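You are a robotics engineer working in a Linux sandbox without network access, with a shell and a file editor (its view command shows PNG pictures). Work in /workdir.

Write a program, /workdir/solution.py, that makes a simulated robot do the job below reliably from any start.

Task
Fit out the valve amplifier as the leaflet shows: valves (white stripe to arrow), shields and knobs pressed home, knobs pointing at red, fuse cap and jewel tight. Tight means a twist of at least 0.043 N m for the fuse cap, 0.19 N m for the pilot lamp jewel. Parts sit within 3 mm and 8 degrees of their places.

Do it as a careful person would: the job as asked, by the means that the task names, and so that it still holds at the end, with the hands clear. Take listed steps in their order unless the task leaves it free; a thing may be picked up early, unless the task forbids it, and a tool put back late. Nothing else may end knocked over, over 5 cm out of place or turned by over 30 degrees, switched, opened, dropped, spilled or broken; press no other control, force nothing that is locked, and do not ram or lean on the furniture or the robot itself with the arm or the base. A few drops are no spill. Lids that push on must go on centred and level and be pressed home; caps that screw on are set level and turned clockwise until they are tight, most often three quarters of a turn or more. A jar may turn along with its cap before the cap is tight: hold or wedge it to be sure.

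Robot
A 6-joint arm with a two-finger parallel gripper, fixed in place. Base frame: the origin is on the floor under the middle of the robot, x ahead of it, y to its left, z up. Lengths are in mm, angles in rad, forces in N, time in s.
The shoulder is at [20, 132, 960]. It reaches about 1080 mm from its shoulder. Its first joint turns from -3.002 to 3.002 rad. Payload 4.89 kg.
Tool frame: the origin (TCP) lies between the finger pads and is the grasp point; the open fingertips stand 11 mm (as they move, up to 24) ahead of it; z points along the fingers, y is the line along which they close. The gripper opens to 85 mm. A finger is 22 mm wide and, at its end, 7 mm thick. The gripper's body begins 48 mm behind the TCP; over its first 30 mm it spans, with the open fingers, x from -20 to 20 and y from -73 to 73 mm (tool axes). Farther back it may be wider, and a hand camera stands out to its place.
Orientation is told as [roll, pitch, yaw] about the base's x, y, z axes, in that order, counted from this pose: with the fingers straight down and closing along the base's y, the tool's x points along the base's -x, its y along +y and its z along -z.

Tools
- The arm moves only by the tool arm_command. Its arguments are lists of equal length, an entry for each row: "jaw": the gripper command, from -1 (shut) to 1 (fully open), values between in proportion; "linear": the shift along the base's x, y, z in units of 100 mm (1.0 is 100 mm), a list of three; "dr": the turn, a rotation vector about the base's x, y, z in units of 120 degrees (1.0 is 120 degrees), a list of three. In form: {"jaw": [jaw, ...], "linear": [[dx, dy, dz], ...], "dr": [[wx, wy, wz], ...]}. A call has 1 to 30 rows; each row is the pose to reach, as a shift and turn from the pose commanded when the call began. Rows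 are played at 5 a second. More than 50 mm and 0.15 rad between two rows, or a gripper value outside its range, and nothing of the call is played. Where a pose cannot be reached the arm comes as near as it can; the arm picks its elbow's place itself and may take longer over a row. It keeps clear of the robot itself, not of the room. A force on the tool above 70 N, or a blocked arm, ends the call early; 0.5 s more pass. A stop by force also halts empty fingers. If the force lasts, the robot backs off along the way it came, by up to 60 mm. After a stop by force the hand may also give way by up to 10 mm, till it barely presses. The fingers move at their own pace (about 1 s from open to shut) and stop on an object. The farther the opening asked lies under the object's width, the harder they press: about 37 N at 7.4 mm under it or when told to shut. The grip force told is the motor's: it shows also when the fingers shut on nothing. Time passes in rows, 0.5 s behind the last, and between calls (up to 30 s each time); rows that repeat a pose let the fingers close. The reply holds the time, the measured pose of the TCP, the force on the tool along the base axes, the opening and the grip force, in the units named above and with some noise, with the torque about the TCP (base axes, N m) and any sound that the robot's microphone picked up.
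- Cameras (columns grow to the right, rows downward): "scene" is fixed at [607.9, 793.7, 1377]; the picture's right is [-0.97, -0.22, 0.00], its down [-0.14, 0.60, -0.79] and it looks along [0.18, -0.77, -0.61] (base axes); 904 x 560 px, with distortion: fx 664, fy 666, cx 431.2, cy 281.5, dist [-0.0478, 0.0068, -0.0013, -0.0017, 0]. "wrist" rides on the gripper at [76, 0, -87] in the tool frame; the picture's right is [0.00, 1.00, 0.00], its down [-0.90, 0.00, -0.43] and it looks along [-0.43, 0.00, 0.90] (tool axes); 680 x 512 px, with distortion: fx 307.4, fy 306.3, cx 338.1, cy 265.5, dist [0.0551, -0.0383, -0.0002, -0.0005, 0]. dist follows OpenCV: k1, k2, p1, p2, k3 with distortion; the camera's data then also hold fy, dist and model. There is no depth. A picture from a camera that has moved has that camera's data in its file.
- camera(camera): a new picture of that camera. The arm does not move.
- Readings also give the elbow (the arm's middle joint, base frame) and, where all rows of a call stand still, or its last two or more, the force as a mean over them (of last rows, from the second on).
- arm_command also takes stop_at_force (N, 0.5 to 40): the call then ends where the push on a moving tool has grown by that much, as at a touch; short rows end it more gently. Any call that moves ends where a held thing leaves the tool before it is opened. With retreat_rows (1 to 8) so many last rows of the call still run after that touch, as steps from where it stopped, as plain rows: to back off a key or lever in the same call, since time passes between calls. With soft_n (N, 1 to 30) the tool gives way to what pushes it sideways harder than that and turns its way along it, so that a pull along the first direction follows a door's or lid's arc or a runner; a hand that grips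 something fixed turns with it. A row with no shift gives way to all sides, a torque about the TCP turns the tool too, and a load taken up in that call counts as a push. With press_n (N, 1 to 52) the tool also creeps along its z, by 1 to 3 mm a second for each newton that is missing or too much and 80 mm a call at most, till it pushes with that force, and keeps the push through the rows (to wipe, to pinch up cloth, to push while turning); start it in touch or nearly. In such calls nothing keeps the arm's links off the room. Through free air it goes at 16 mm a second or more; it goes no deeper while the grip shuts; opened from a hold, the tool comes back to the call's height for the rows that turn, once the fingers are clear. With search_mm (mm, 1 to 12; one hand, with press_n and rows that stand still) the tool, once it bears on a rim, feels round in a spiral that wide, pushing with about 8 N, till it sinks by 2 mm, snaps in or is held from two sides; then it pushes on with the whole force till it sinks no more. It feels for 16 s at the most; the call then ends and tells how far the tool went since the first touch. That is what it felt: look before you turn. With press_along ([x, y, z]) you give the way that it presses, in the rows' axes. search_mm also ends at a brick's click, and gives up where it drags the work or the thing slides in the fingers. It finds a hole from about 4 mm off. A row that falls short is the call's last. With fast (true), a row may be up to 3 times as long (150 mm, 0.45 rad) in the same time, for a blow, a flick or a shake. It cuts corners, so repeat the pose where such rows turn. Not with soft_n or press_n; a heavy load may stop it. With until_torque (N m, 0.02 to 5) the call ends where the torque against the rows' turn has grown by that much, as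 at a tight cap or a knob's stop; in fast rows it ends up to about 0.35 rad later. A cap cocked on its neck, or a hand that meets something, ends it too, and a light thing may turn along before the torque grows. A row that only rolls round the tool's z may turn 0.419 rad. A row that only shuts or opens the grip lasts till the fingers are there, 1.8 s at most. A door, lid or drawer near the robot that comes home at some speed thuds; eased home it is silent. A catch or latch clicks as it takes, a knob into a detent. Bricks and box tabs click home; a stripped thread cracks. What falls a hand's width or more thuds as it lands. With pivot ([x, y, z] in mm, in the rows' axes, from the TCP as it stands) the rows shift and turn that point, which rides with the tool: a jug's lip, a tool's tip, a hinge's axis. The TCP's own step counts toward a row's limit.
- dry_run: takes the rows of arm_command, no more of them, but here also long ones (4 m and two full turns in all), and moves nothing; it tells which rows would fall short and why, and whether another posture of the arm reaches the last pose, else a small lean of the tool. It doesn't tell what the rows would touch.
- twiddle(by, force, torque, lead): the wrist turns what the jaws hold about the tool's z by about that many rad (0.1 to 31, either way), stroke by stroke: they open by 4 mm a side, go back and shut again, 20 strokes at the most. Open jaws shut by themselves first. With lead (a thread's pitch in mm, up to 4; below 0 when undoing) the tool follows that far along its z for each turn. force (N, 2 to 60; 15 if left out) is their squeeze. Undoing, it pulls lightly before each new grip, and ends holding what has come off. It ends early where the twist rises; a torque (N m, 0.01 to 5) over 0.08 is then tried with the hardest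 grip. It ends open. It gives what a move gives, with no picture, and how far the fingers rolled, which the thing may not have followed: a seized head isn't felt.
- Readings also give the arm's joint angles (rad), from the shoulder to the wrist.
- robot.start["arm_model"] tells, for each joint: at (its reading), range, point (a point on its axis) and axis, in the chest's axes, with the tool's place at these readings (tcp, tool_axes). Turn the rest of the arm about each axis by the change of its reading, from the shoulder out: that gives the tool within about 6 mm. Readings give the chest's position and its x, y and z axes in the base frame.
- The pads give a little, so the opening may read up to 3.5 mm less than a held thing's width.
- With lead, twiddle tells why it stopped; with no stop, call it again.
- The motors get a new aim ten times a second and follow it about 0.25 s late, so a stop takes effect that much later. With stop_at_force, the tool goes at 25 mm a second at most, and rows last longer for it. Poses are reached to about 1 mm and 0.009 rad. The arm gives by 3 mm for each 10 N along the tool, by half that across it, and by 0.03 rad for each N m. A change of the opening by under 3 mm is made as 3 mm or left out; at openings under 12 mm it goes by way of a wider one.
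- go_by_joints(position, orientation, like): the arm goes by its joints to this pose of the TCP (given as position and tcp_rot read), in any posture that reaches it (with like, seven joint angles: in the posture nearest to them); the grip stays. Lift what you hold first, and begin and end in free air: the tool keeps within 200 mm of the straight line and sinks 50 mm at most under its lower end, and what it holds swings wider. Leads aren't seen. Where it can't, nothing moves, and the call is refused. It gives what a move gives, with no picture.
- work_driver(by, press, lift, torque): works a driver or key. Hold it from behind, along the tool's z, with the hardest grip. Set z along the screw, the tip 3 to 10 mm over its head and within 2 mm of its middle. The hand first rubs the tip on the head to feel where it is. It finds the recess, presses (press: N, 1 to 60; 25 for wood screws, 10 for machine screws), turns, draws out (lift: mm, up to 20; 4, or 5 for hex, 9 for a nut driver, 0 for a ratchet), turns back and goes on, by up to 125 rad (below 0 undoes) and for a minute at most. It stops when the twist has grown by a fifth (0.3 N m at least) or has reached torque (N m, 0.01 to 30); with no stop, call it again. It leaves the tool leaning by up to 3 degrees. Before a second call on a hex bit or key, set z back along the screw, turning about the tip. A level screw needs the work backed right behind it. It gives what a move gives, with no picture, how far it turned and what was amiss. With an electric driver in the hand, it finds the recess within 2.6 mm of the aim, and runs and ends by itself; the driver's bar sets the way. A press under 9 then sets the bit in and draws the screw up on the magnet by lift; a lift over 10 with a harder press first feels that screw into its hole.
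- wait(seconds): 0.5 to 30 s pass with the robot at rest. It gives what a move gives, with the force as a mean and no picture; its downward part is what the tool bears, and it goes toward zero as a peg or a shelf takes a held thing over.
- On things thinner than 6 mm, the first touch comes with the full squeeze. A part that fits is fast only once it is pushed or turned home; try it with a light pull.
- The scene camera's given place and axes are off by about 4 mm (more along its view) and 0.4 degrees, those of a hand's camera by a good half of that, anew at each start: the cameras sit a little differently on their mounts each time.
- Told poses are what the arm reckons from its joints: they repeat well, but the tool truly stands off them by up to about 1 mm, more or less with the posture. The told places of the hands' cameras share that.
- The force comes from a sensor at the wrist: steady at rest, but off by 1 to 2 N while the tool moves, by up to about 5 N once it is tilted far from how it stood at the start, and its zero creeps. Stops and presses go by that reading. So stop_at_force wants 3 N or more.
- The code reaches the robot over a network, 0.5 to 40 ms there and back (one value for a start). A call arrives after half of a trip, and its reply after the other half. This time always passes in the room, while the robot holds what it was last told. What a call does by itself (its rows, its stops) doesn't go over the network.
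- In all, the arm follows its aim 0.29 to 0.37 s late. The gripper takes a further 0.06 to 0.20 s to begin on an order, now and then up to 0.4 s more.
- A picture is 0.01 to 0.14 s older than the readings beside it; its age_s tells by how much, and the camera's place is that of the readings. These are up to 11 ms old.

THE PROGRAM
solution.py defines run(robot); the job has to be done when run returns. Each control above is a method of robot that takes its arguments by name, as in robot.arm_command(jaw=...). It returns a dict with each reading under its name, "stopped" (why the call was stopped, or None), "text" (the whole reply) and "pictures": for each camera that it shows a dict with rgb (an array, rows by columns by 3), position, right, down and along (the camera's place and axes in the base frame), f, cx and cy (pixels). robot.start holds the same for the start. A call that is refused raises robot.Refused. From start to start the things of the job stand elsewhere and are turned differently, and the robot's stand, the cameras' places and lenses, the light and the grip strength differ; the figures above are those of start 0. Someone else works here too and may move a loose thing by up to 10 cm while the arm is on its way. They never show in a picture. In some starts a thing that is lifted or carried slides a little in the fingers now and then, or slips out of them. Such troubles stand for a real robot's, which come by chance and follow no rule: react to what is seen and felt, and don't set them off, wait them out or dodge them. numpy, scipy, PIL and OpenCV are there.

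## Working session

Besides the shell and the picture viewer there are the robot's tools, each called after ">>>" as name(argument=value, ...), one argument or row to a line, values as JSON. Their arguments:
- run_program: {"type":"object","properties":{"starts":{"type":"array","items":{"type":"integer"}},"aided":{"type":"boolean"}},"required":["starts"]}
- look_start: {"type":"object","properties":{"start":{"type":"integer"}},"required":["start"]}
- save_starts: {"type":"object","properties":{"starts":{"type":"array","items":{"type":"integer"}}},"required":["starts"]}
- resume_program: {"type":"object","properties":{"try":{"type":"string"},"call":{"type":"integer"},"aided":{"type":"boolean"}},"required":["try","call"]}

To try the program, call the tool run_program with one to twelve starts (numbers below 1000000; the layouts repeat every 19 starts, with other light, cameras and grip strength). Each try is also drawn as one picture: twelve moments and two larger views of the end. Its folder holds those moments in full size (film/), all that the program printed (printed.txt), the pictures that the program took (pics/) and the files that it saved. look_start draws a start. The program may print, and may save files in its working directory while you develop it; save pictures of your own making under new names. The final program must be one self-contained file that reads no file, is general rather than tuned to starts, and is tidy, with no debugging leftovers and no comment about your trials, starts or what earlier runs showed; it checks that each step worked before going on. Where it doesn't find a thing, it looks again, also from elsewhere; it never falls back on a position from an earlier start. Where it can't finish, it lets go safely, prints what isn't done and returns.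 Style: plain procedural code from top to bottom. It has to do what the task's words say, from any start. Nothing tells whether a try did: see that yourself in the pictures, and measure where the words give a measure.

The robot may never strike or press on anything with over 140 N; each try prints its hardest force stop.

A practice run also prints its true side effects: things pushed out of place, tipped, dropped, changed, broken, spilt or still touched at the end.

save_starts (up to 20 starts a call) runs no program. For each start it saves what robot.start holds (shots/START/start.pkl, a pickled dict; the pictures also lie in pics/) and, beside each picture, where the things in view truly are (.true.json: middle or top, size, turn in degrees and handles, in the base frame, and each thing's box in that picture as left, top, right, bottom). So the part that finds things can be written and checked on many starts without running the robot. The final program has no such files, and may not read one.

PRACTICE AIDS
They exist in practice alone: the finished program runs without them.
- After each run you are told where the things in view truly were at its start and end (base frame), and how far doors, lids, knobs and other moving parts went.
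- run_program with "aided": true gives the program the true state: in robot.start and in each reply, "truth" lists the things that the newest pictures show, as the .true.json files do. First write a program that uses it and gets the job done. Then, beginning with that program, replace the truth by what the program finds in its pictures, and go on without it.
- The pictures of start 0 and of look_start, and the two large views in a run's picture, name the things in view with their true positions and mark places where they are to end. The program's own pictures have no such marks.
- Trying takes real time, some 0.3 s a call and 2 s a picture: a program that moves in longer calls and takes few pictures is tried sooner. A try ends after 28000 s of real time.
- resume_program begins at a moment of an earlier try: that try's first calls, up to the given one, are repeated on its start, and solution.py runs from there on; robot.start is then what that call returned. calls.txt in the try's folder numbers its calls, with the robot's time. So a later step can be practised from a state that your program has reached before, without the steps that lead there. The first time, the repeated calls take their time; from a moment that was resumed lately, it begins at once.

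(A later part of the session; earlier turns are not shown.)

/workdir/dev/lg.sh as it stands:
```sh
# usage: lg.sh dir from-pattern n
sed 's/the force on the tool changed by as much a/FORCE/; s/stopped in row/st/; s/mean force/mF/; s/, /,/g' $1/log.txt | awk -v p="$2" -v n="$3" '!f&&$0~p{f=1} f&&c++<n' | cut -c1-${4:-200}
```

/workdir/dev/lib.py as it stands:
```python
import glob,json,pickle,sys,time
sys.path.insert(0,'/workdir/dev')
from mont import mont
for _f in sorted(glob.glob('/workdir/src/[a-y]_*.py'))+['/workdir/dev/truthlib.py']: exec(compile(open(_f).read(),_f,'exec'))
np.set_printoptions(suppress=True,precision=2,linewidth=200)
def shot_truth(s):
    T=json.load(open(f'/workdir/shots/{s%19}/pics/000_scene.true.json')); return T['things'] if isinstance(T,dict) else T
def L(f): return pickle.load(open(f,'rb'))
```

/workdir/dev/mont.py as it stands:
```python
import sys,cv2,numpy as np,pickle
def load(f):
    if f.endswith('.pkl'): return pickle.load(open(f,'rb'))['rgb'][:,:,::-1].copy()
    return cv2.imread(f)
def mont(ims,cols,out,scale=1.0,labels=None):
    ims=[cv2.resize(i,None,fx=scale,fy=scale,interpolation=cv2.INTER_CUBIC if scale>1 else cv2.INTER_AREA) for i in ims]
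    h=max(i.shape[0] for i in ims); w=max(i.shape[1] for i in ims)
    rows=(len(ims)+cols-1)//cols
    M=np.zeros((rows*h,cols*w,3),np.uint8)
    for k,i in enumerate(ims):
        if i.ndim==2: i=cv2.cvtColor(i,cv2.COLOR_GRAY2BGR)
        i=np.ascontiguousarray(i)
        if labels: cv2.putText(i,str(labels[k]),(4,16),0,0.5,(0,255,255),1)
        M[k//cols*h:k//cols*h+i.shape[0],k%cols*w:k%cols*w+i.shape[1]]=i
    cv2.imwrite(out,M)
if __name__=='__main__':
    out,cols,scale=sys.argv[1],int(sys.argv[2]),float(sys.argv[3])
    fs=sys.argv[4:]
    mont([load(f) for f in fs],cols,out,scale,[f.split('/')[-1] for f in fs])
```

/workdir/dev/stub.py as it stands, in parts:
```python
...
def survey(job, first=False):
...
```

>>> run_program(
  starts=[1,2,3,6,8,10,11,12,14],
  aided=true,
)

```text
start 1: the program ran to its end; ended at 514 s after 243 calls; force stops 0; side effects: none; picture: runs/010_start1/film.png
truly, at the start (base frame, mm): amplifier chassis middle [950.0, 146.0, 801.0], turned -95.0 degrees; mains fuse middle [679.0, 206.0, 760.0], turned -71.0 degrees; preamp valve middle [785.0, 322.0, 781.0], turned -63.0 degrees; preamp valve middle [792.0, 142.0, 781.0], turned -123.0 degrees; valve shield middle [772.0, 67.0, 773.0], turned 38.0 degrees; valve shield middle [781.0, -57.0, 773.0], turned 89.0 degrees; power valve middle [817.0, 496.0, 755.0], turned 130.0 degrees; power valve middle [790.0, 202.0, 790.0], turned -48.0 degrees; rectifier valve middle [788.0, 262.0, 797.0], turned -113.0 degrees; fuse cap middle [682.0, 121.0, 748.0], turned -175.0 degrees; pilot lamp jewel middle [675.0, -17.0, 748.0], turned -2.0 degrees; pointer knob middle [701.0, 436.0, 748.0], turned -48.0 degrees; pointer knob middle [678.0, 355.0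, 748.0], turned -105.0 degrees; pointer knob middle [684.0, 276.0, 748.0], turned -21.0 degrees
truly, at the end (base frame, mm): amplifier chassis middle [950.0, 146.0, 801.0], turned -95.0 degrees; preamp valve middle [964.0, 290.0, 821.0], turned -94.0 degrees; preamp valve middle [958.0, 221.0, 821.0], turned -95.0 degrees; valve shield middle [964.0, 290.0, 829.0], turned 55.0 degrees; valve shield middle [957.0, 221.0, 829.0], turned 133.0 degrees; power valve middle [817.0, 496.0, 755.0], turned 130.0 degrees; power valve middle [951.0, 151.0, 830.0], turned -98.0 degrees; rectifier valve middle [938.0, 12.0, 837.0], turned -95.0 degrees; fuse cap middle [878.0, 17.0, 816.0], turned 173.0 degrees; pilot lamp jewel middle [885.0, 87.0, 807.0], turned 14.0 degrees; pointer knob middle [907.0, 291.0, 807.0], turned -95.0 degrees; pointer knob middle [894.0, 161.0, 807.0], turned -95.0 degrees; pointer knob middle [684.0, 276.0, 748.0], turned -21.0 degrees; valve block middle [788.0, 262.0, 750.0], turned -88.0 degrees; fuse block middle [679.0, 206.0, 748.0], turned -71.0 degrees; leaflet middle [1209.0, 200.0, 963.0], turned -90.0 degrees
SLID shield [1.5 0.5 0.4] [-0. -0. -4.] 0 t 150.5
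MOVED knob [675. 356. 740.] pointer knob [679.0, 400.0, 748.0] y-105.0 t1 t 483.4
YYYYY-YYYYYNY 513.5

start 2: the program ran to its end; ended at 540 s after 251 calls; force stops 0; side effects: none; picture: runs/010_start2/film.png
truly, at the start (base frame, mm): amplifier chassis middle [902.0, 35.0, 801.0], turned -85.0 degrees; mains fuse middle [619.0, 42.0, 760.0], turned -93.0 degrees; preamp valve middle [703.0, 168.0, 781.0], turned -64.0 degrees; preamp valve middle [706.0, -12.0, 781.0], turned -124.0 degrees; valve shield middle [751.0, -160.0, 773.0], turned -80.0 degrees; valve shield middle [800.0, -226.0, 773.0], turned 25.0 degrees; power valve middle [742.0, 331.0, 755.0], turned 23.0 degrees; power valve middle [705.0, 48.0, 790.0], turned -49.0 degrees; rectifier valve middle [704.0, 108.0, 797.0], turned -114.0 degrees; fuse cap middle [636.0, -102.0, 748.0], turned 26.0 degrees; pilot lamp jewel middle [748.0, -78.0, 748.0], turned -103.0 degrees; pointer knob middle [632.0, 298.0, 748.0], turned 147.0 degrees; pointer knob middle [625.0, 175.0, 748.0], turned -144.0 degrees; pointer knob middle [622.0, 119.0, 748.0], turned -2.0 degrees; fuse block middle [619.0, 42.0, 748.0], turned -93.0 degrees; valve block middle [704.0, 108.0, 750.0], turned -89.0 degrees
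truly, at the end (base frame, mm): amplifier chassis middle [902.0, 35.0, 801.0], turned -85.0 degrees; preamp valve middle [895.0, 110.0, 821.0], turned -85.0 degrees; preamp valve middle [888.0, 179.0, 821.0], turned -86.0 degrees; valve shield middle [895.0, 110.0, 829.0], turned -135.0 degrees; valve shield middle [888.0, 179.0, 829.0], turned 53.0 degrees; power valve middle [742.0, 331.0, 755.0], turned 23.0 degrees; power valve middle [902.0, 40.0, 830.0], turned -85.0 degrees; rectifier valve middle [915.0, -99.0, 837.0], turned -85.0 degrees; fuse cap middle [855.0, -105.0, 816.0], turned 44.0 degrees; pilot lamp jewel middle [848.0, -35.0, 807.0], turned -79.0 degrees; pointer knob middle [844.0, 40.0, 807.0], turned -85.0 degrees; pointer knob middle [832.0, 169.0, 807.0], turned -85.0 degrees; pointer knob middle [838.0, 104.0, 807.0], turned -85.0 degrees; valve block middle [704.0, 108.0, 750.0], turned -89.0 degrees; fuse block middle [619.0, 42.0, 748.0], turned -93.0 degrees; leaflet middle [1152.0, 56.0, 963.0], turned -90.0 degrees
SLID preamp valve [-0.9  1.6 -0.4] [-0. -0. -0.] 0 t 93.5
SLID shield [ 1.3  1.8 -0.4] [-0. -0. -0.] 0 t 124.0
SLID shield [ 2.  -0.3  0.1] [-0. -0.  0.] 0 t 152.0
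SLID fuse cap [0.6 1.5 0.3] [ 0.  0. -5.] 0 t 259.4
SLID jewel [-0.6  1.7 -0.2] [-0. -0. -1.] 0 t 354.0
SLID knob [-1.5  1.5 -0. ] [0. 0. 1.] 0 t 526.6
YYYYY-YYYYYYY 540.0

start 3: the program ran to its end; ended at 490 s after 218 calls; force stops 0; side effects: none; picture: runs/010_start3/film.png
truly, at the start (base frame, mm): amplifier chassis middle [752.0, -363.0, 801.0], turned -135.0 degrees; mains fuse middle [539.0, -194.0, 760.0], turned -143.0 degrees; preamp valve middle [772.0, -175.0, 773.0], turned -76.0 degrees; preamp valve middle [592.0, -310.0, 781.0], turned -167.0 degrees; valve shield middle [498.0, -324.0, 773.0], turned -157.0 degrees; valve shield middle [550.0, -583.0, 773.0], turned 171.0 degrees; power valve middle [821.0, -70.0, 755.0], turned -38.0 degrees; power valve middle [632.0, -265.0, 790.0], turned -92.0 degrees; rectifier valve middle [671.0, -220.0, 797.0], turned -157.0 degrees; fuse cap middle [476.0, -400.0, 748.0], turned -126.0 degrees; pilot lamp jewel middle [416.0, -347.0, 748.0], turned -14.0 degrees; pointer knob middle [681.0, -56.0, 748.0], turned 120.0 degrees; pointer knob middle [641.0, -110.0, 748.0], turned -165.0 degrees; pointer knob middle [582.0, -142.0, 748.0], turned -87.0 degrees; fuse block middle [539.0, -194.0, 748.0], turned -143.0 degrees; valve block middle [671.0, -220.0, 750.0], turned -132.0 degrees
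truly, at the end (base frame, mm): amplifier chassis middle [752.0, -363.0, 801.0], turned -135.0 degrees; preamp valve middle [772.0, -175.0, 773.0], turned -77.0 degrees; preamp valve middle [856.0, -262.0, 821.0], turned -135.0 degrees; valve shield middle [498.0, -324.0, 773.0], turned -157.0 degrees; valve shield middle [855.0, -261.0, 829.0], turned -158.0 degrees; power valve middle [821.0, -70.0, 755.0], turned -38.0 degrees; power valve middle [756.0, -360.0, 830.0], turned -135.0 degrees; rectifier valve middle [657.0, -459.0, 837.0], turned -135.0 degrees; fuse cap middle [614.0, -415.0, 816.0], turned -127.0 degrees; pilot lamp jewel middle [664.0, -366.0, 807.0], turned -20.0 degrees; pointer knob middle [719.0, -316.0, 807.0], turned -135.0 degrees; pointer knob middle [811.0, -224.0, 807.0], turned -135.0 degrees; pointer knob middle [765.0, -270.0, 807.0], turned -135.0 degrees; valve block middle [671.0, -220.0, 750.0], turned -132.0 degrees; fuse block middle [539.0, -194.0, 748.0], turned -143.0 degrees; leaflet middle [915.0, -590.0, 963.0], turned -134.0 degrees
Y-Y-Y-YYYYYYY 490.0

start 6: the program ran to its end; ended at 522 s after 251 calls; force stops 0; side effects: none; picture: runs/010_start6/film.png
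truly, at the start (base frame, mm): amplifier chassis middle [927.0, 247.0, 801.0], turned -88.0 degrees; mains fuse middle [624.0, 211.0, 760.0], turned -88.0 degrees; preamp valve middle [712.0, 380.0, 781.0], turned -65.0 degrees; preamp valve middle [712.0, 200.0, 781.0], turned -125.0 degrees; valve shield middle [661.0, 84.0, 773.0], turned 115.0 degrees; valve shield middle [735.0, 99.0, 773.0], turned -177.0 degrees; power valve middle [783.0, 304.0, 755.0], turned -151.0 degrees; power valve middle [712.0, 260.0, 790.0], turned -50.0 degrees; rectifier valve middle [712.0, 320.0, 797.0], turned -115.0 degrees; fuse cap middle [618.0, 21.0, 748.0], turned -16.0 degrees; pilot lamp jewel middle [684.0, 139.0, 748.0], turned -113.0 degrees; pointer knob middle [783.0, 542.0, 748.0], turned 44.0 degrees; pointer knob middle [652.0, 468.0, 748.0], turned 21.0 degrees; pointer knob middle [639.0, 392.0, 748.0], turned -36.0 degrees
truly, at the end (base frame, mm): amplifier chassis middle [927.0, 247.0, 801.0], turned -88.0 degrees; preamp valve middle [922.0, 392.0, 821.0], turned -88.0 degrees; preamp valve middle [925.0, 322.0, 821.0], turned -88.0 degrees; valve shield middle [922.0, 392.0, 829.0], turned 142.0 degrees; valve shield middle [924.0, 322.0, 829.0], turned -135.0 degrees; power valve middle [783.0, 304.0, 755.0], turned -151.0 degrees; power valve middle [927.0, 252.0, 830.0], turned -88.0 degrees; rectifier valve middle [931.0, 112.0, 837.0], turned -88.0 degrees; fuse cap middle [871.0, 110.0, 816.0], turned -8.0 degrees; pilot lamp jewel middle [869.0, 180.0, 807.0], turned -160.0 degrees; pointer knob middle [867.0, 320.0, 807.0], turned -88.0 degrees; pointer knob middle [869.0, 255.0, 807.0], turned -88.0 degrees; pointer knob middle [865.0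, 385.0, 807.0], turned -88.0 degrees; valve block middle [712.0, 320.0, 750.0], turned -90.0 degrees; fuse block middle [624.0, 210.0, 748.0], turned -88.0 degrees; leaflet middle [1161.0, 214.0, 963.0], turned -91.0 degrees
YYYYY-YYYYYYY 521.6

start 8: the program ran to its end; ended at 530 s after 247 calls; force stops 0; side effects: none; picture: runs/010_start8/film.png
truly, at the start (base frame, mm): amplifier chassis middle [692.0, -544.0, 801.0], turned -144.0 degrees; mains fuse middle [491.0, -353.0, 760.0], turned -139.0 degrees; preamp valve middle [631.0, -305.0, 781.0], turned -110.0 degrees; preamp valve middle [441.0, -536.0, 774.0], turned -8.0 degrees; valve shield middle [397.0, -465.0, 773.0], turned -129.0 degrees; valve shield middle [334.0, -582.0, 773.0], turned 68.0 degrees; power valve middle [716.0, -174.0, 755.0], turned 60.0 degrees; power valve middle [546.0, -390.0, 790.0], turned -95.0 degrees; rectifier valve middle [588.0, -348.0, 797.0], turned -160.0 degrees; fuse cap middle [435.0, -386.0, 748.0], turned 72.0 degrees; pilot lamp jewel middle [365.0, -427.0, 748.0], turned 134.0 degrees; pointer knob middle [637.0, -205.0, 748.0], turned -121.0 degrees; pointer knob middle [567.0, -233.0, 748.0], turned 66.0 degrees; pointer knob middle [518.0, -278.0, 748.0], turned -67.0 degrees
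truly, at the end (base frame, mm): amplifier chassis middle [692.0, -544.0, 801.0], turned -144.0 degrees; preamp valve middle [753.0, -500.0, 821.0], turned -145.0 degrees; preamp valve middle [809.0, -459.0, 821.0], turned -144.0 degrees; valve shield middle [809.0, -458.0, 829.0], turned -104.0 degrees; valve shield middle [752.0, -500.0, 829.0], turned 13.0 degrees; power valve middle [716.0, -174.0, 755.0], turned 60.0 degrees; power valve middle [696.0, -541.0, 830.0], turned -144.0 degrees; rectifier valve middle [583.0, -624.0, 837.0], turned -145.0 degrees; fuse cap middle [547.0, -575.0, 816.0], turned 116.0 degrees; pilot lamp jewel middle [604.0, -534.0, 807.0], turned 152.0 degrees; pointer knob middle [771.0, -415.0, 807.0], turned -144.0 degrees; pointer knob middle [666.0, -492.0, 807.0], turned -144.0 degrees; pointer knob middle [718.0, -453.0, 807.0], turned -144.0 degrees; valve block middle [588.0, -348.0, 750.0], turned -135.0 degrees; leaflet middle [857.0, -711.0, 963.0], turned -136.0 degrees; fuse block middle [491.0, -353.0, 748.0], turned -139.0 degrees
SLID rectifier valve [-0.2 -0.3 -0.6] [-0. -0. -3.] 3 t 199.5
YYYYY-YYYYYYY 529.5

start 10: the program ran to its end; ended at 348 s after 171 calls; force stops 0; side effects: none; picture: runs/010_start10/film.png
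truly, at the start (base frame, mm): amplifier chassis middle [985.0, 148.0, 801.0], turned 90.0 degrees; mains fuse middle [697.0, 188.0, 760.0], turned -97.0 degrees; preamp valve middle [889.0, 373.0, 774.0], turned -157.0 degrees; preamp valve middle [762.0, 150.0, 781.0], turned -125.0 degrees; valve shield middle [766.0, 70.0, 773.0], turned -96.0 degrees; valve shield middle [832.0, -32.0, 773.0], turned -128.0 degrees; power valve middle [752.0, 459.0, 755.0], turned 54.0 degrees; power valve middle [762.0, 210.0, 790.0], turned -50.0 degrees; rectifier valve middle [847.0, 269.0, 758.0], turned 59.0 degrees; fuse cap middle [834.0, 29.0, 748.0], turned -52.0 degrees; pilot lamp jewel middle [754.0, 12.0, 748.0], turned -108.0 degrees; pointer knob middle [784.0, 534.0, 748.0], turned -170.0 degrees; pointer knob middle [689.0, 330.0, 748.0], turned -158.0 degrees; pointer knob middle [688.0, 266.0, 748.0], turned -32.0 degrees; fuse block middle [697.0, 188.0, 748.0], turned -97.0 degrees
truly, at the end (base frame, mm): amplifier chassis middle [985.0, 148.0, 801.0], turned 90.0 degrees; mains fuse middle [1046.0, 282.0, 802.0], turned 120.0 degrees; preamp valve middle [986.0, 73.0, 821.0], turned 90.0 degrees; preamp valve middle [985.0, 3.0, 821.0], turned 89.0 degrees; valve shield middle [985.0, 3.0, 829.0], turned -100.0 degrees; valve shield middle [985.0, 73.0, 829.0], turned -150.0 degrees; power valve middle [752.0, 459.0, 755.0], turned 54.0 degrees; power valve middle [986.0, 143.0, 830.0], turned 92.0 degrees; rectifier valve middle [847.0, 269.0, 758.0], turned 59.0 degrees; fuse cap middle [834.0, 29.0, 748.0], turned -52.0 degrees; pilot lamp jewel middle [754.0, 12.0, 748.0], turned -108.0 degrees; pointer knob middle [1042.0, 7.0, 807.0],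 turned 90.0 degrees; pointer knob middle [1042.0, 72.0, 807.0], turned 90.0 degrees; pointer knob middle [1043.0, 137.0, 807.0], turned 89.0 degrees; valve block middle [762.0, 270.0, 750.0], turned -90.0 degrees; fuse block middle [697.0, 188.0, 748.0], turned -97.0 degrees
SLID shield [2.1 0.8 7.1] [-0. -0. -0.] 1 t 136.2
YYYYY--Y--YYY 347.9

start 11: the program ran to its end; ended at 294 s after 145 calls; force stops 0; side effects: none; picture: runs/010_start11/film.png
truly, at the start (base frame, mm): amplifier chassis middle [931.0, 341.0, 801.0], turned 87.0 degrees; mains fuse middle [642.0, 195.0, 760.0], turned -97.0 degrees; preamp valve middle [771.0, 236.0, 774.0], turned -6.0 degrees; preamp valve middle [739.0, 71.0, 755.0], turned 178.0 degrees; valve shield middle [818.0, 108.0, 773.0], turned 62.0 degrees; valve shield middle [805.0, 8.0, 773.0], turned -162.0 degrees; power valve middle [620.0, 386.0, 755.0], turned 88.0 degrees; power valve middle [712.0, 210.0, 790.0], turned -50.0 degrees; rectifier valve middle [712.0, 270.0, 797.0], turned -115.0 degrees; fuse cap middle [720.0, -14.0, 748.0], turned -128.0 degrees; pilot lamp jewel middle [671.0, -8.0, 748.0], turned -83.0 degrees; pointer knob middle [783.0, 376.0, 748.0], turned 104.0 degrees; pointer knob middle [645.0, 443.0, 748.0], turned 56.0 degrees; pointer knob middle [627.0, 307.0, 748.0], turned -32.0 degrees; fuse block middle [642.0, 195.0, 748.0], turned -97.0 degrees
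truly, at the end (base frame, mm): amplifier chassis middle [931.0, 341.0, 801.0], turned 87.0 degrees; mains fuse middle [642.0, 195.0, 760.0], turned -97.0 degrees; preamp valve middle [922.0, 197.0, 821.0], turned 87.0 degrees; preamp valve middle [739.0, 71.0, 755.0], turned 178.0 degrees; valve shield middle [818.0, 108.0, 773.0], turned 62.0 degrees; valve shield middle [922.0, 197.0, 829.0], turned -143.0 degrees; power valve middle [620.0, 386.0, 755.0], turned 88.0 degrees; power valve middle [931.0, 336.0, 830.0], turned 85.0 degrees; rectifier valve middle [939.0, 476.0, 837.0], turned 87.0 degrees; fuse cap middle [720.0, -14.0, 748.0], turned -128.0 degrees; pilot lamp jewel middle [671.0, -8.0, 748.0], turned -83.0 degrees; pointer knob middle [980.0, 198.0, 807.0], turned 87.0 degrees; pointer knob middle [984.0, 263.0, 807.0], turned 87.0 degrees; pointer knob middle [987.0, 328.0, 807.0], turned 87.0 degrees; valve block middle [712.0, 270.0, 750.0], turned -90.0 degrees; white patch plug middle [824.0, 576.0, 747.0], turned -90.0 degrees
SLID knob [ 0.8 -0.4 -0.9] [-0.  0.  0.] 3 t 242.9
Y-Y-Y-Y---YYY 294.0

start 12: the program ran to its end; ended at 429 s after 208 calls; force stops 0; side effects: none; picture: runs/010_start12/film.png
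truly, at the start (base frame, mm): amplifier chassis middle [794.0, 271.0, 801.0], turned 87.0 degrees; mains fuse middle [522.0, 211.0, 760.0], turned -90.0 degrees; preamp valve middle [615.0, 406.0, 781.0], turned -67.0 degrees; preamp valve middle [663.0, 203.0, 765.0], turned -99.0 degrees; valve shield middle [658.0, 19.0, 773.0], turned -91.0 degrees; valve shield middle [547.0, -9.0, 773.0], turned -167.0 degrees; power valve middle [619.0, 554.0, 755.0], turned 171.0 degrees; power valve middle [611.0, 286.0, 790.0], turned -52.0 degrees; rectifier valve middle [671.0, 343.0, 782.0], turned -26.0 degrees; fuse cap middle [528.0, 152.0, 748.0], turned -58.0 degrees; pilot lamp jewel middle [583.0, 119.0, 748.0], turned 158.0 degrees; pointer knob middle [560.0, 539.0, 748.0], turned -44.0 degrees; pointer knob middle [531.0, 390.0, 748.0], turned -118.0 degrees; pointer knob middle [547.0, 297.0, 748.0], turned -32.0 degrees; fuse block middle [522.0, 211.0, 748.0], turned -90.0 degrees; valve block middle [613.0, 346.0, 750.0], turned -92.0 degrees
truly, at the end (base frame, mm): amplifier chassis middle [794.0, 271.0, 801.0], turned 87.0 degrees; preamp valve middle [787.0, 126.0, 821.0], turned 87.0 degrees; preamp valve middle [663.0, 203.0, 764.0], turned -99.0 degrees; valve shield middle [658.0, 19.0, 773.0], turned -91.0 degrees; valve shield middle [787.0, 126.0, 829.0], turned -143.0 degrees; power valve middle [619.0, 554.0, 755.0], turned 171.0 degrees; power valve middle [794.0, 266.0, 830.0], turned 87.0 degrees; rectifier valve middle [671.0, 343.0, 782.0], turned -26.0 degrees; fuse cap middle [860.0, 403.0, 818.0], turned -77.0 degrees; pilot lamp jewel middle [857.0, 333.0, 807.0], turned 173.0 degrees; pointer knob middle [850.0, 258.0,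 807.0], turned 87.0 degrees; pointer knob middle [844.0, 128.0, 807.0], turned 87.0 degrees; pointer knob middle [847.0, 193.0, 807.0], turned 87.0 degrees; valve block middle [613.0, 346.0, 750.0], turned -92.0 degrees; fuse block middle [522.0, 211.0, 748.0], turned -90.0 degrees; leaflet middle [1057.0, 198.0, 963.0], turned -92.0 degrees
Y-Y-Y--YYYYYY 428.5

start 14: the program ran to its end; ended at 635 s after 297 calls; force stops 0; side effects: none; picture: runs/010_start14/film.png
truly, at the start (base frame, mm): amplifier chassis middle [878.0, 291.0, 801.0], turned 94.0 degrees; mains fuse middle [570.0, 263.0, 760.0], turned -92.0 degrees; preamp valve middle [688.0, 379.0, 781.0], turned -76.0 degrees; preamp valve middle [654.0, 202.0, 781.0], turned -136.0 degrees; valve shield middle [738.0, 46.0, 773.0], turned -54.0 degrees; valve shield middle [658.0, 12.0, 773.0], turned -84.0 degrees; power valve middle [764.0, 546.0, 755.0], turned -127.0 degrees; power valve middle [665.0, 261.0, 790.0], turned -61.0 degrees; rectifier valve middle [677.0, 320.0, 797.0], turned -126.0 degrees; fuse cap middle [575.0, 179.0, 748.0], turned -68.0 degrees; pilot lamp jewel middle [572.0, 105.0, 748.0], turned -68.0 degrees; pointer knob middle [650.0, 553.0, 748.0], turned -109.0 degrees; pointer knob middle [574.0, 464.0, 748.0], turned 151.0 degrees; pointer knob middle [582.0, 359.0, 748.0], turned 141.0 degrees; fuse block middle [570.0, 263.0, 748.0], turned -92.0 degrees
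truly, at the end (base frame, mm): amplifier chassis middle [878.0, 291.0, 801.0], turned 94.0 degrees; preamp valve middle [888.0, 146.0, 821.0], turned 94.0 degrees; preamp valve middle [884.0, 216.0, 821.0], turned 95.0 degrees; valve shield middle [883.0, 216.0, 829.0], turned -133.0 degrees; valve shield middle [888.0, 146.0, 829.0], turned -68.0 degrees; power valve middle [764.0, 546.0, 755.0], turned -127.0 degrees; power valve middle [878.0, 286.0, 830.0], turned 94.0 degrees; rectifier valve middle [870.0, 425.0, 838.0], turned 93.0 degrees; fuse cap middle [928.0, 429.0, 816.0], turned -66.0 degrees; pilot lamp jewel middle [933.0, 360.0, 807.0], turned 2.0 degrees; pointer knob middle [935.0, 285.0, 807.0], turned 94.0 degrees; pointer knob middle [940.0, 220.0, 807.0], turned 94.0 degrees; pointer knob middle [944.0, 155.0, 807.0], turned 94.0 degrees; valve block middle [677.0, 320.0, 750.0], turned -101.0 degrees; fuse block middle [570.0, 263.0, 748.0], turned -92.0 degrees; leaflet middle [1102.0, 193.0, 963.0], turned -89.0 degrees
SLID power valve [ 1.4 -0.2 -2.3] [-0. -0. -4.] 1 t 195.9
SLID rectifier valve [ 0.3 -0.3 -0.4] [ 0.  0. -5.] 1 t 229.6
YYYYY-YYYYYYY 634.9
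```

```bash
cd /workdir; cat runs/010*/log.txt | grep -o "heard: [a-z ,]*" | sort | uniq -c; grep -c search_mm runs/010*/log.txt | tr '\n' ' '; echo; grep -h "confirm_tight" runs/010*/log.txt | sed 's/.*Tz \([-0-9.]*\).*/\1/' | tr '\n' ' '; echo; sh dev/lg.sh runs/010_start12 "== fuse cap" 40 | awk '/== jewel/{exit} NR>8' ; sh dev/lg.sh runs/010_start10 "== shield .-145" 14 | tail -10; grep -h "left the\|out of reach" runs/010*/log.txt | cut -c1-250
```

```text
     72 heard: snap
runs/010_start1/log.txt:3 runs/010_start10/log.txt:0 runs/010_start11/log.txt:1 runs/010_start12/log.txt:1 runs/010_start14/log.txt:2 runs/010_start2/log.txt:3 runs/010_start3/log.txt:2 runs/010_start6/log.txt:0 runs/010_start8/log.txt:0 
0.08 0.32 0.14 0.12 0.27 0.25 0.28 0.22 0.03 0.03 0.02 0.03 0.02 0.02 0.1 0.29 0.3 0.31 0.31 0.36 -0.06 -0.03 0.0 0.11 0.07 0.1 0.2 0.2 0.17 0.13 0.2 0.14 0.09 0.25 0.26 0.37 0.17 0.34 0.01 0.25 0.25 0.28 0.32 0.19 0.15 0.37 0.07 0.27 0.26 0.22 0.21 0.18 0.11 0.28 0.05 0.27 0.24 0.31 0.29 0.34 
190.1 move<feel_into 2  [861.2,403.1,850.1] e [0.2,0.4,-0.4] 0.003 F [0.6,-0.7,0.1] Tz 0.01 op 18.9 
191.8 move<feel_into 6 {'stop_at_force': 5} [860.7,402.6,836.6] e [-0.3,-0.1,3.1] 0.0 F [0.1,-0.9,1.2] Tz 0.04 op 18.9 st 6: FORCE
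195.0 screw_tight<fit 12 {'until_torque': 0.123} [860.5,401.7,836.3] e [-0.3,-1.2,-0.3] 0.007 F [-5.7,-5.2,0.3] Tz 0.04 op 18.9 
202.9 screw_tight<fit 25  [860.2,403.6,836.7] e [-0.7,1.2,0.1] 0.005 F [-3.0,1.9,-0.2] Tz 0.01 op 18.4 mF: [-1.96,0.74,0.19]
204.2 screw_tight<fit 23 {'until_torque': 0.123} [860.3,403.6,836.6] e [-0.5,0.7,0.2] 2.083 F [-0.3,-0.5,0.4] Tz 0.02 op 17.9 st 4: the torque grew by the amount asked; the c
205.2 move<confirm_tight 2  [860.3,403.6,836.6] e [-0.0,-0.0,0.0] 0.004 F [-0.1,-1.3,0.0] Tz 0.03 op 17.9 
206.3 move<confirm_tight 2  [860.3,403.6,836.6] e [-0.0,-0.0,0.0] 0.007 F [0.5,-1.1,0.2] Tz 0.03 op 18.4 
207.3 move<confirm_tight 2  [860.4,403.5,836.6] e [0.0,-0.1,0.0] 0.004 F [0.5,-1.0,-0.5] Tz 0.02 op 18.4 
208.4 move<confirm_tight 2  [860.4,403.5,836.6] e [0.0,-0.2,0.0] 0.006 F [0.9,-1.4,-0.2] Tz 0.03 op 18.4 
209.4 move<confirm_tight 2  [860.4,403.5,836.6] e [0.0,-0.2,0.0] 0.003 F [0.9,-1.0,0.1] Tz 0.02 op 18.4 
210.5 move<confirm_tight 2  [860.4,403.5,836.6] e [-0.0,-0.2,0.0] 0.007 F [0.4,-0.3,-0.5] Tz 0.02 op 18.4 
211.8 set_fingers<let_go 1  [860.4,403.5,836.6] e [-0.0,-0.2,0.0] 0.006 F [0.4,-0.3,-0.4] Tz 0.02 op 28.5 mF: [0.42,-0.33,-0.4]
212.8 let_go<fit 2  [860.8,403.6,858.1] e [0.3,-0.1,0.0] 0.007 F [0.4,-0.5,-0.6] Tz 0.0 op 28.5 
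131.0 set_fingers<take 1  [764.8,69.8,791.9] e [-0.2,-0.3,0.0] 0.006 F [0.8,-0.2,0.9] Tz 0.01 op 39.9 mF: [0.6,0.01,1.02]
132.5 move<take 4  [764.8,70.0,813.5] e [-0.2,-0.1,-0.4] 0.006 F [0.4,0.8,-0.1] Tz -0.01 op 39.9 
136.2 travel<fit 15  [983.9,3.1,912.2] e [-0.1,-0.1,0.3] 0.008 F [0.1,0.5,0.8] Tz 0.01 op 39.5 
INHAND shield [2.1 0.8 7.1] [-0. -0. -0.] valve shield [984.0,4.0,886.0] y-100.0 t1
137.2 move<feel_into 2  [985.0,2.1,909.8] e [0.1,0.0,-0.1] 0.0 F [0.5,0.1,1.3] Tz 0.03 op 39.5 
140.9 move<feel_into 15 {'stop_at_force': 5} [984.6,2.0,855.7] e [-0.3,-0.1,1.5] 0.002 F [-0.8,0.6,3.5] Tz 0.0 op 39.5 
144.4 press<press_home 14 {'press_n': 25} [983.8,2.2,854.5] e [-0.8,0.2,-1.2] 0.005 F [-9.0,0.7,25.0] Tz 0.01 op 39.5 mF: [-7.69,0.55,22.08] | heard: snap
146.2 press<press_home 6 {'press_n': 1} [983.9,2.2,854.6] e [0.1,0.0,0.1] 0.003 F [-5.0,-0.3,-0.1] Tz 0.03 op 39.5 mF: [-6.02,-0.06,5.27]
147.7 set_fingers<let_go 1  [983.9,2.2,854.6] e [0.0,0.0,0.0] 0.0 F [0.1,0.4,0.5] Tz 0.01 op 48.6 mF: [-0.24,0.36,0.6]
149.2 let_go<fit 4  [985.2,2.1,901.1] e [1.3,-0.0,0.5] 0.01 F [0.2,0.4,0.1] Tz -0.01 op 48.6 
```

```bash
cd /workdir && export OMP_NUM_THREADS=1 && cat >> dev/lib.py <<'E'
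def LP(f):
    p=L(f)
    if p['rgb'].ndim<3: p['rgb']=cv2.imdecode(p['rgb'],1)
    return p
E
cd dev && python3 -c "
from lib import *
fs=sorted(glob.glob('../runs/010_start12/s*survey.pkl'))
mont([LP(f)['rgb'][:,:,::-1] for f in fs[:9]],3,'../v/a.png',0.95)
"
```

```text
(no output)
```

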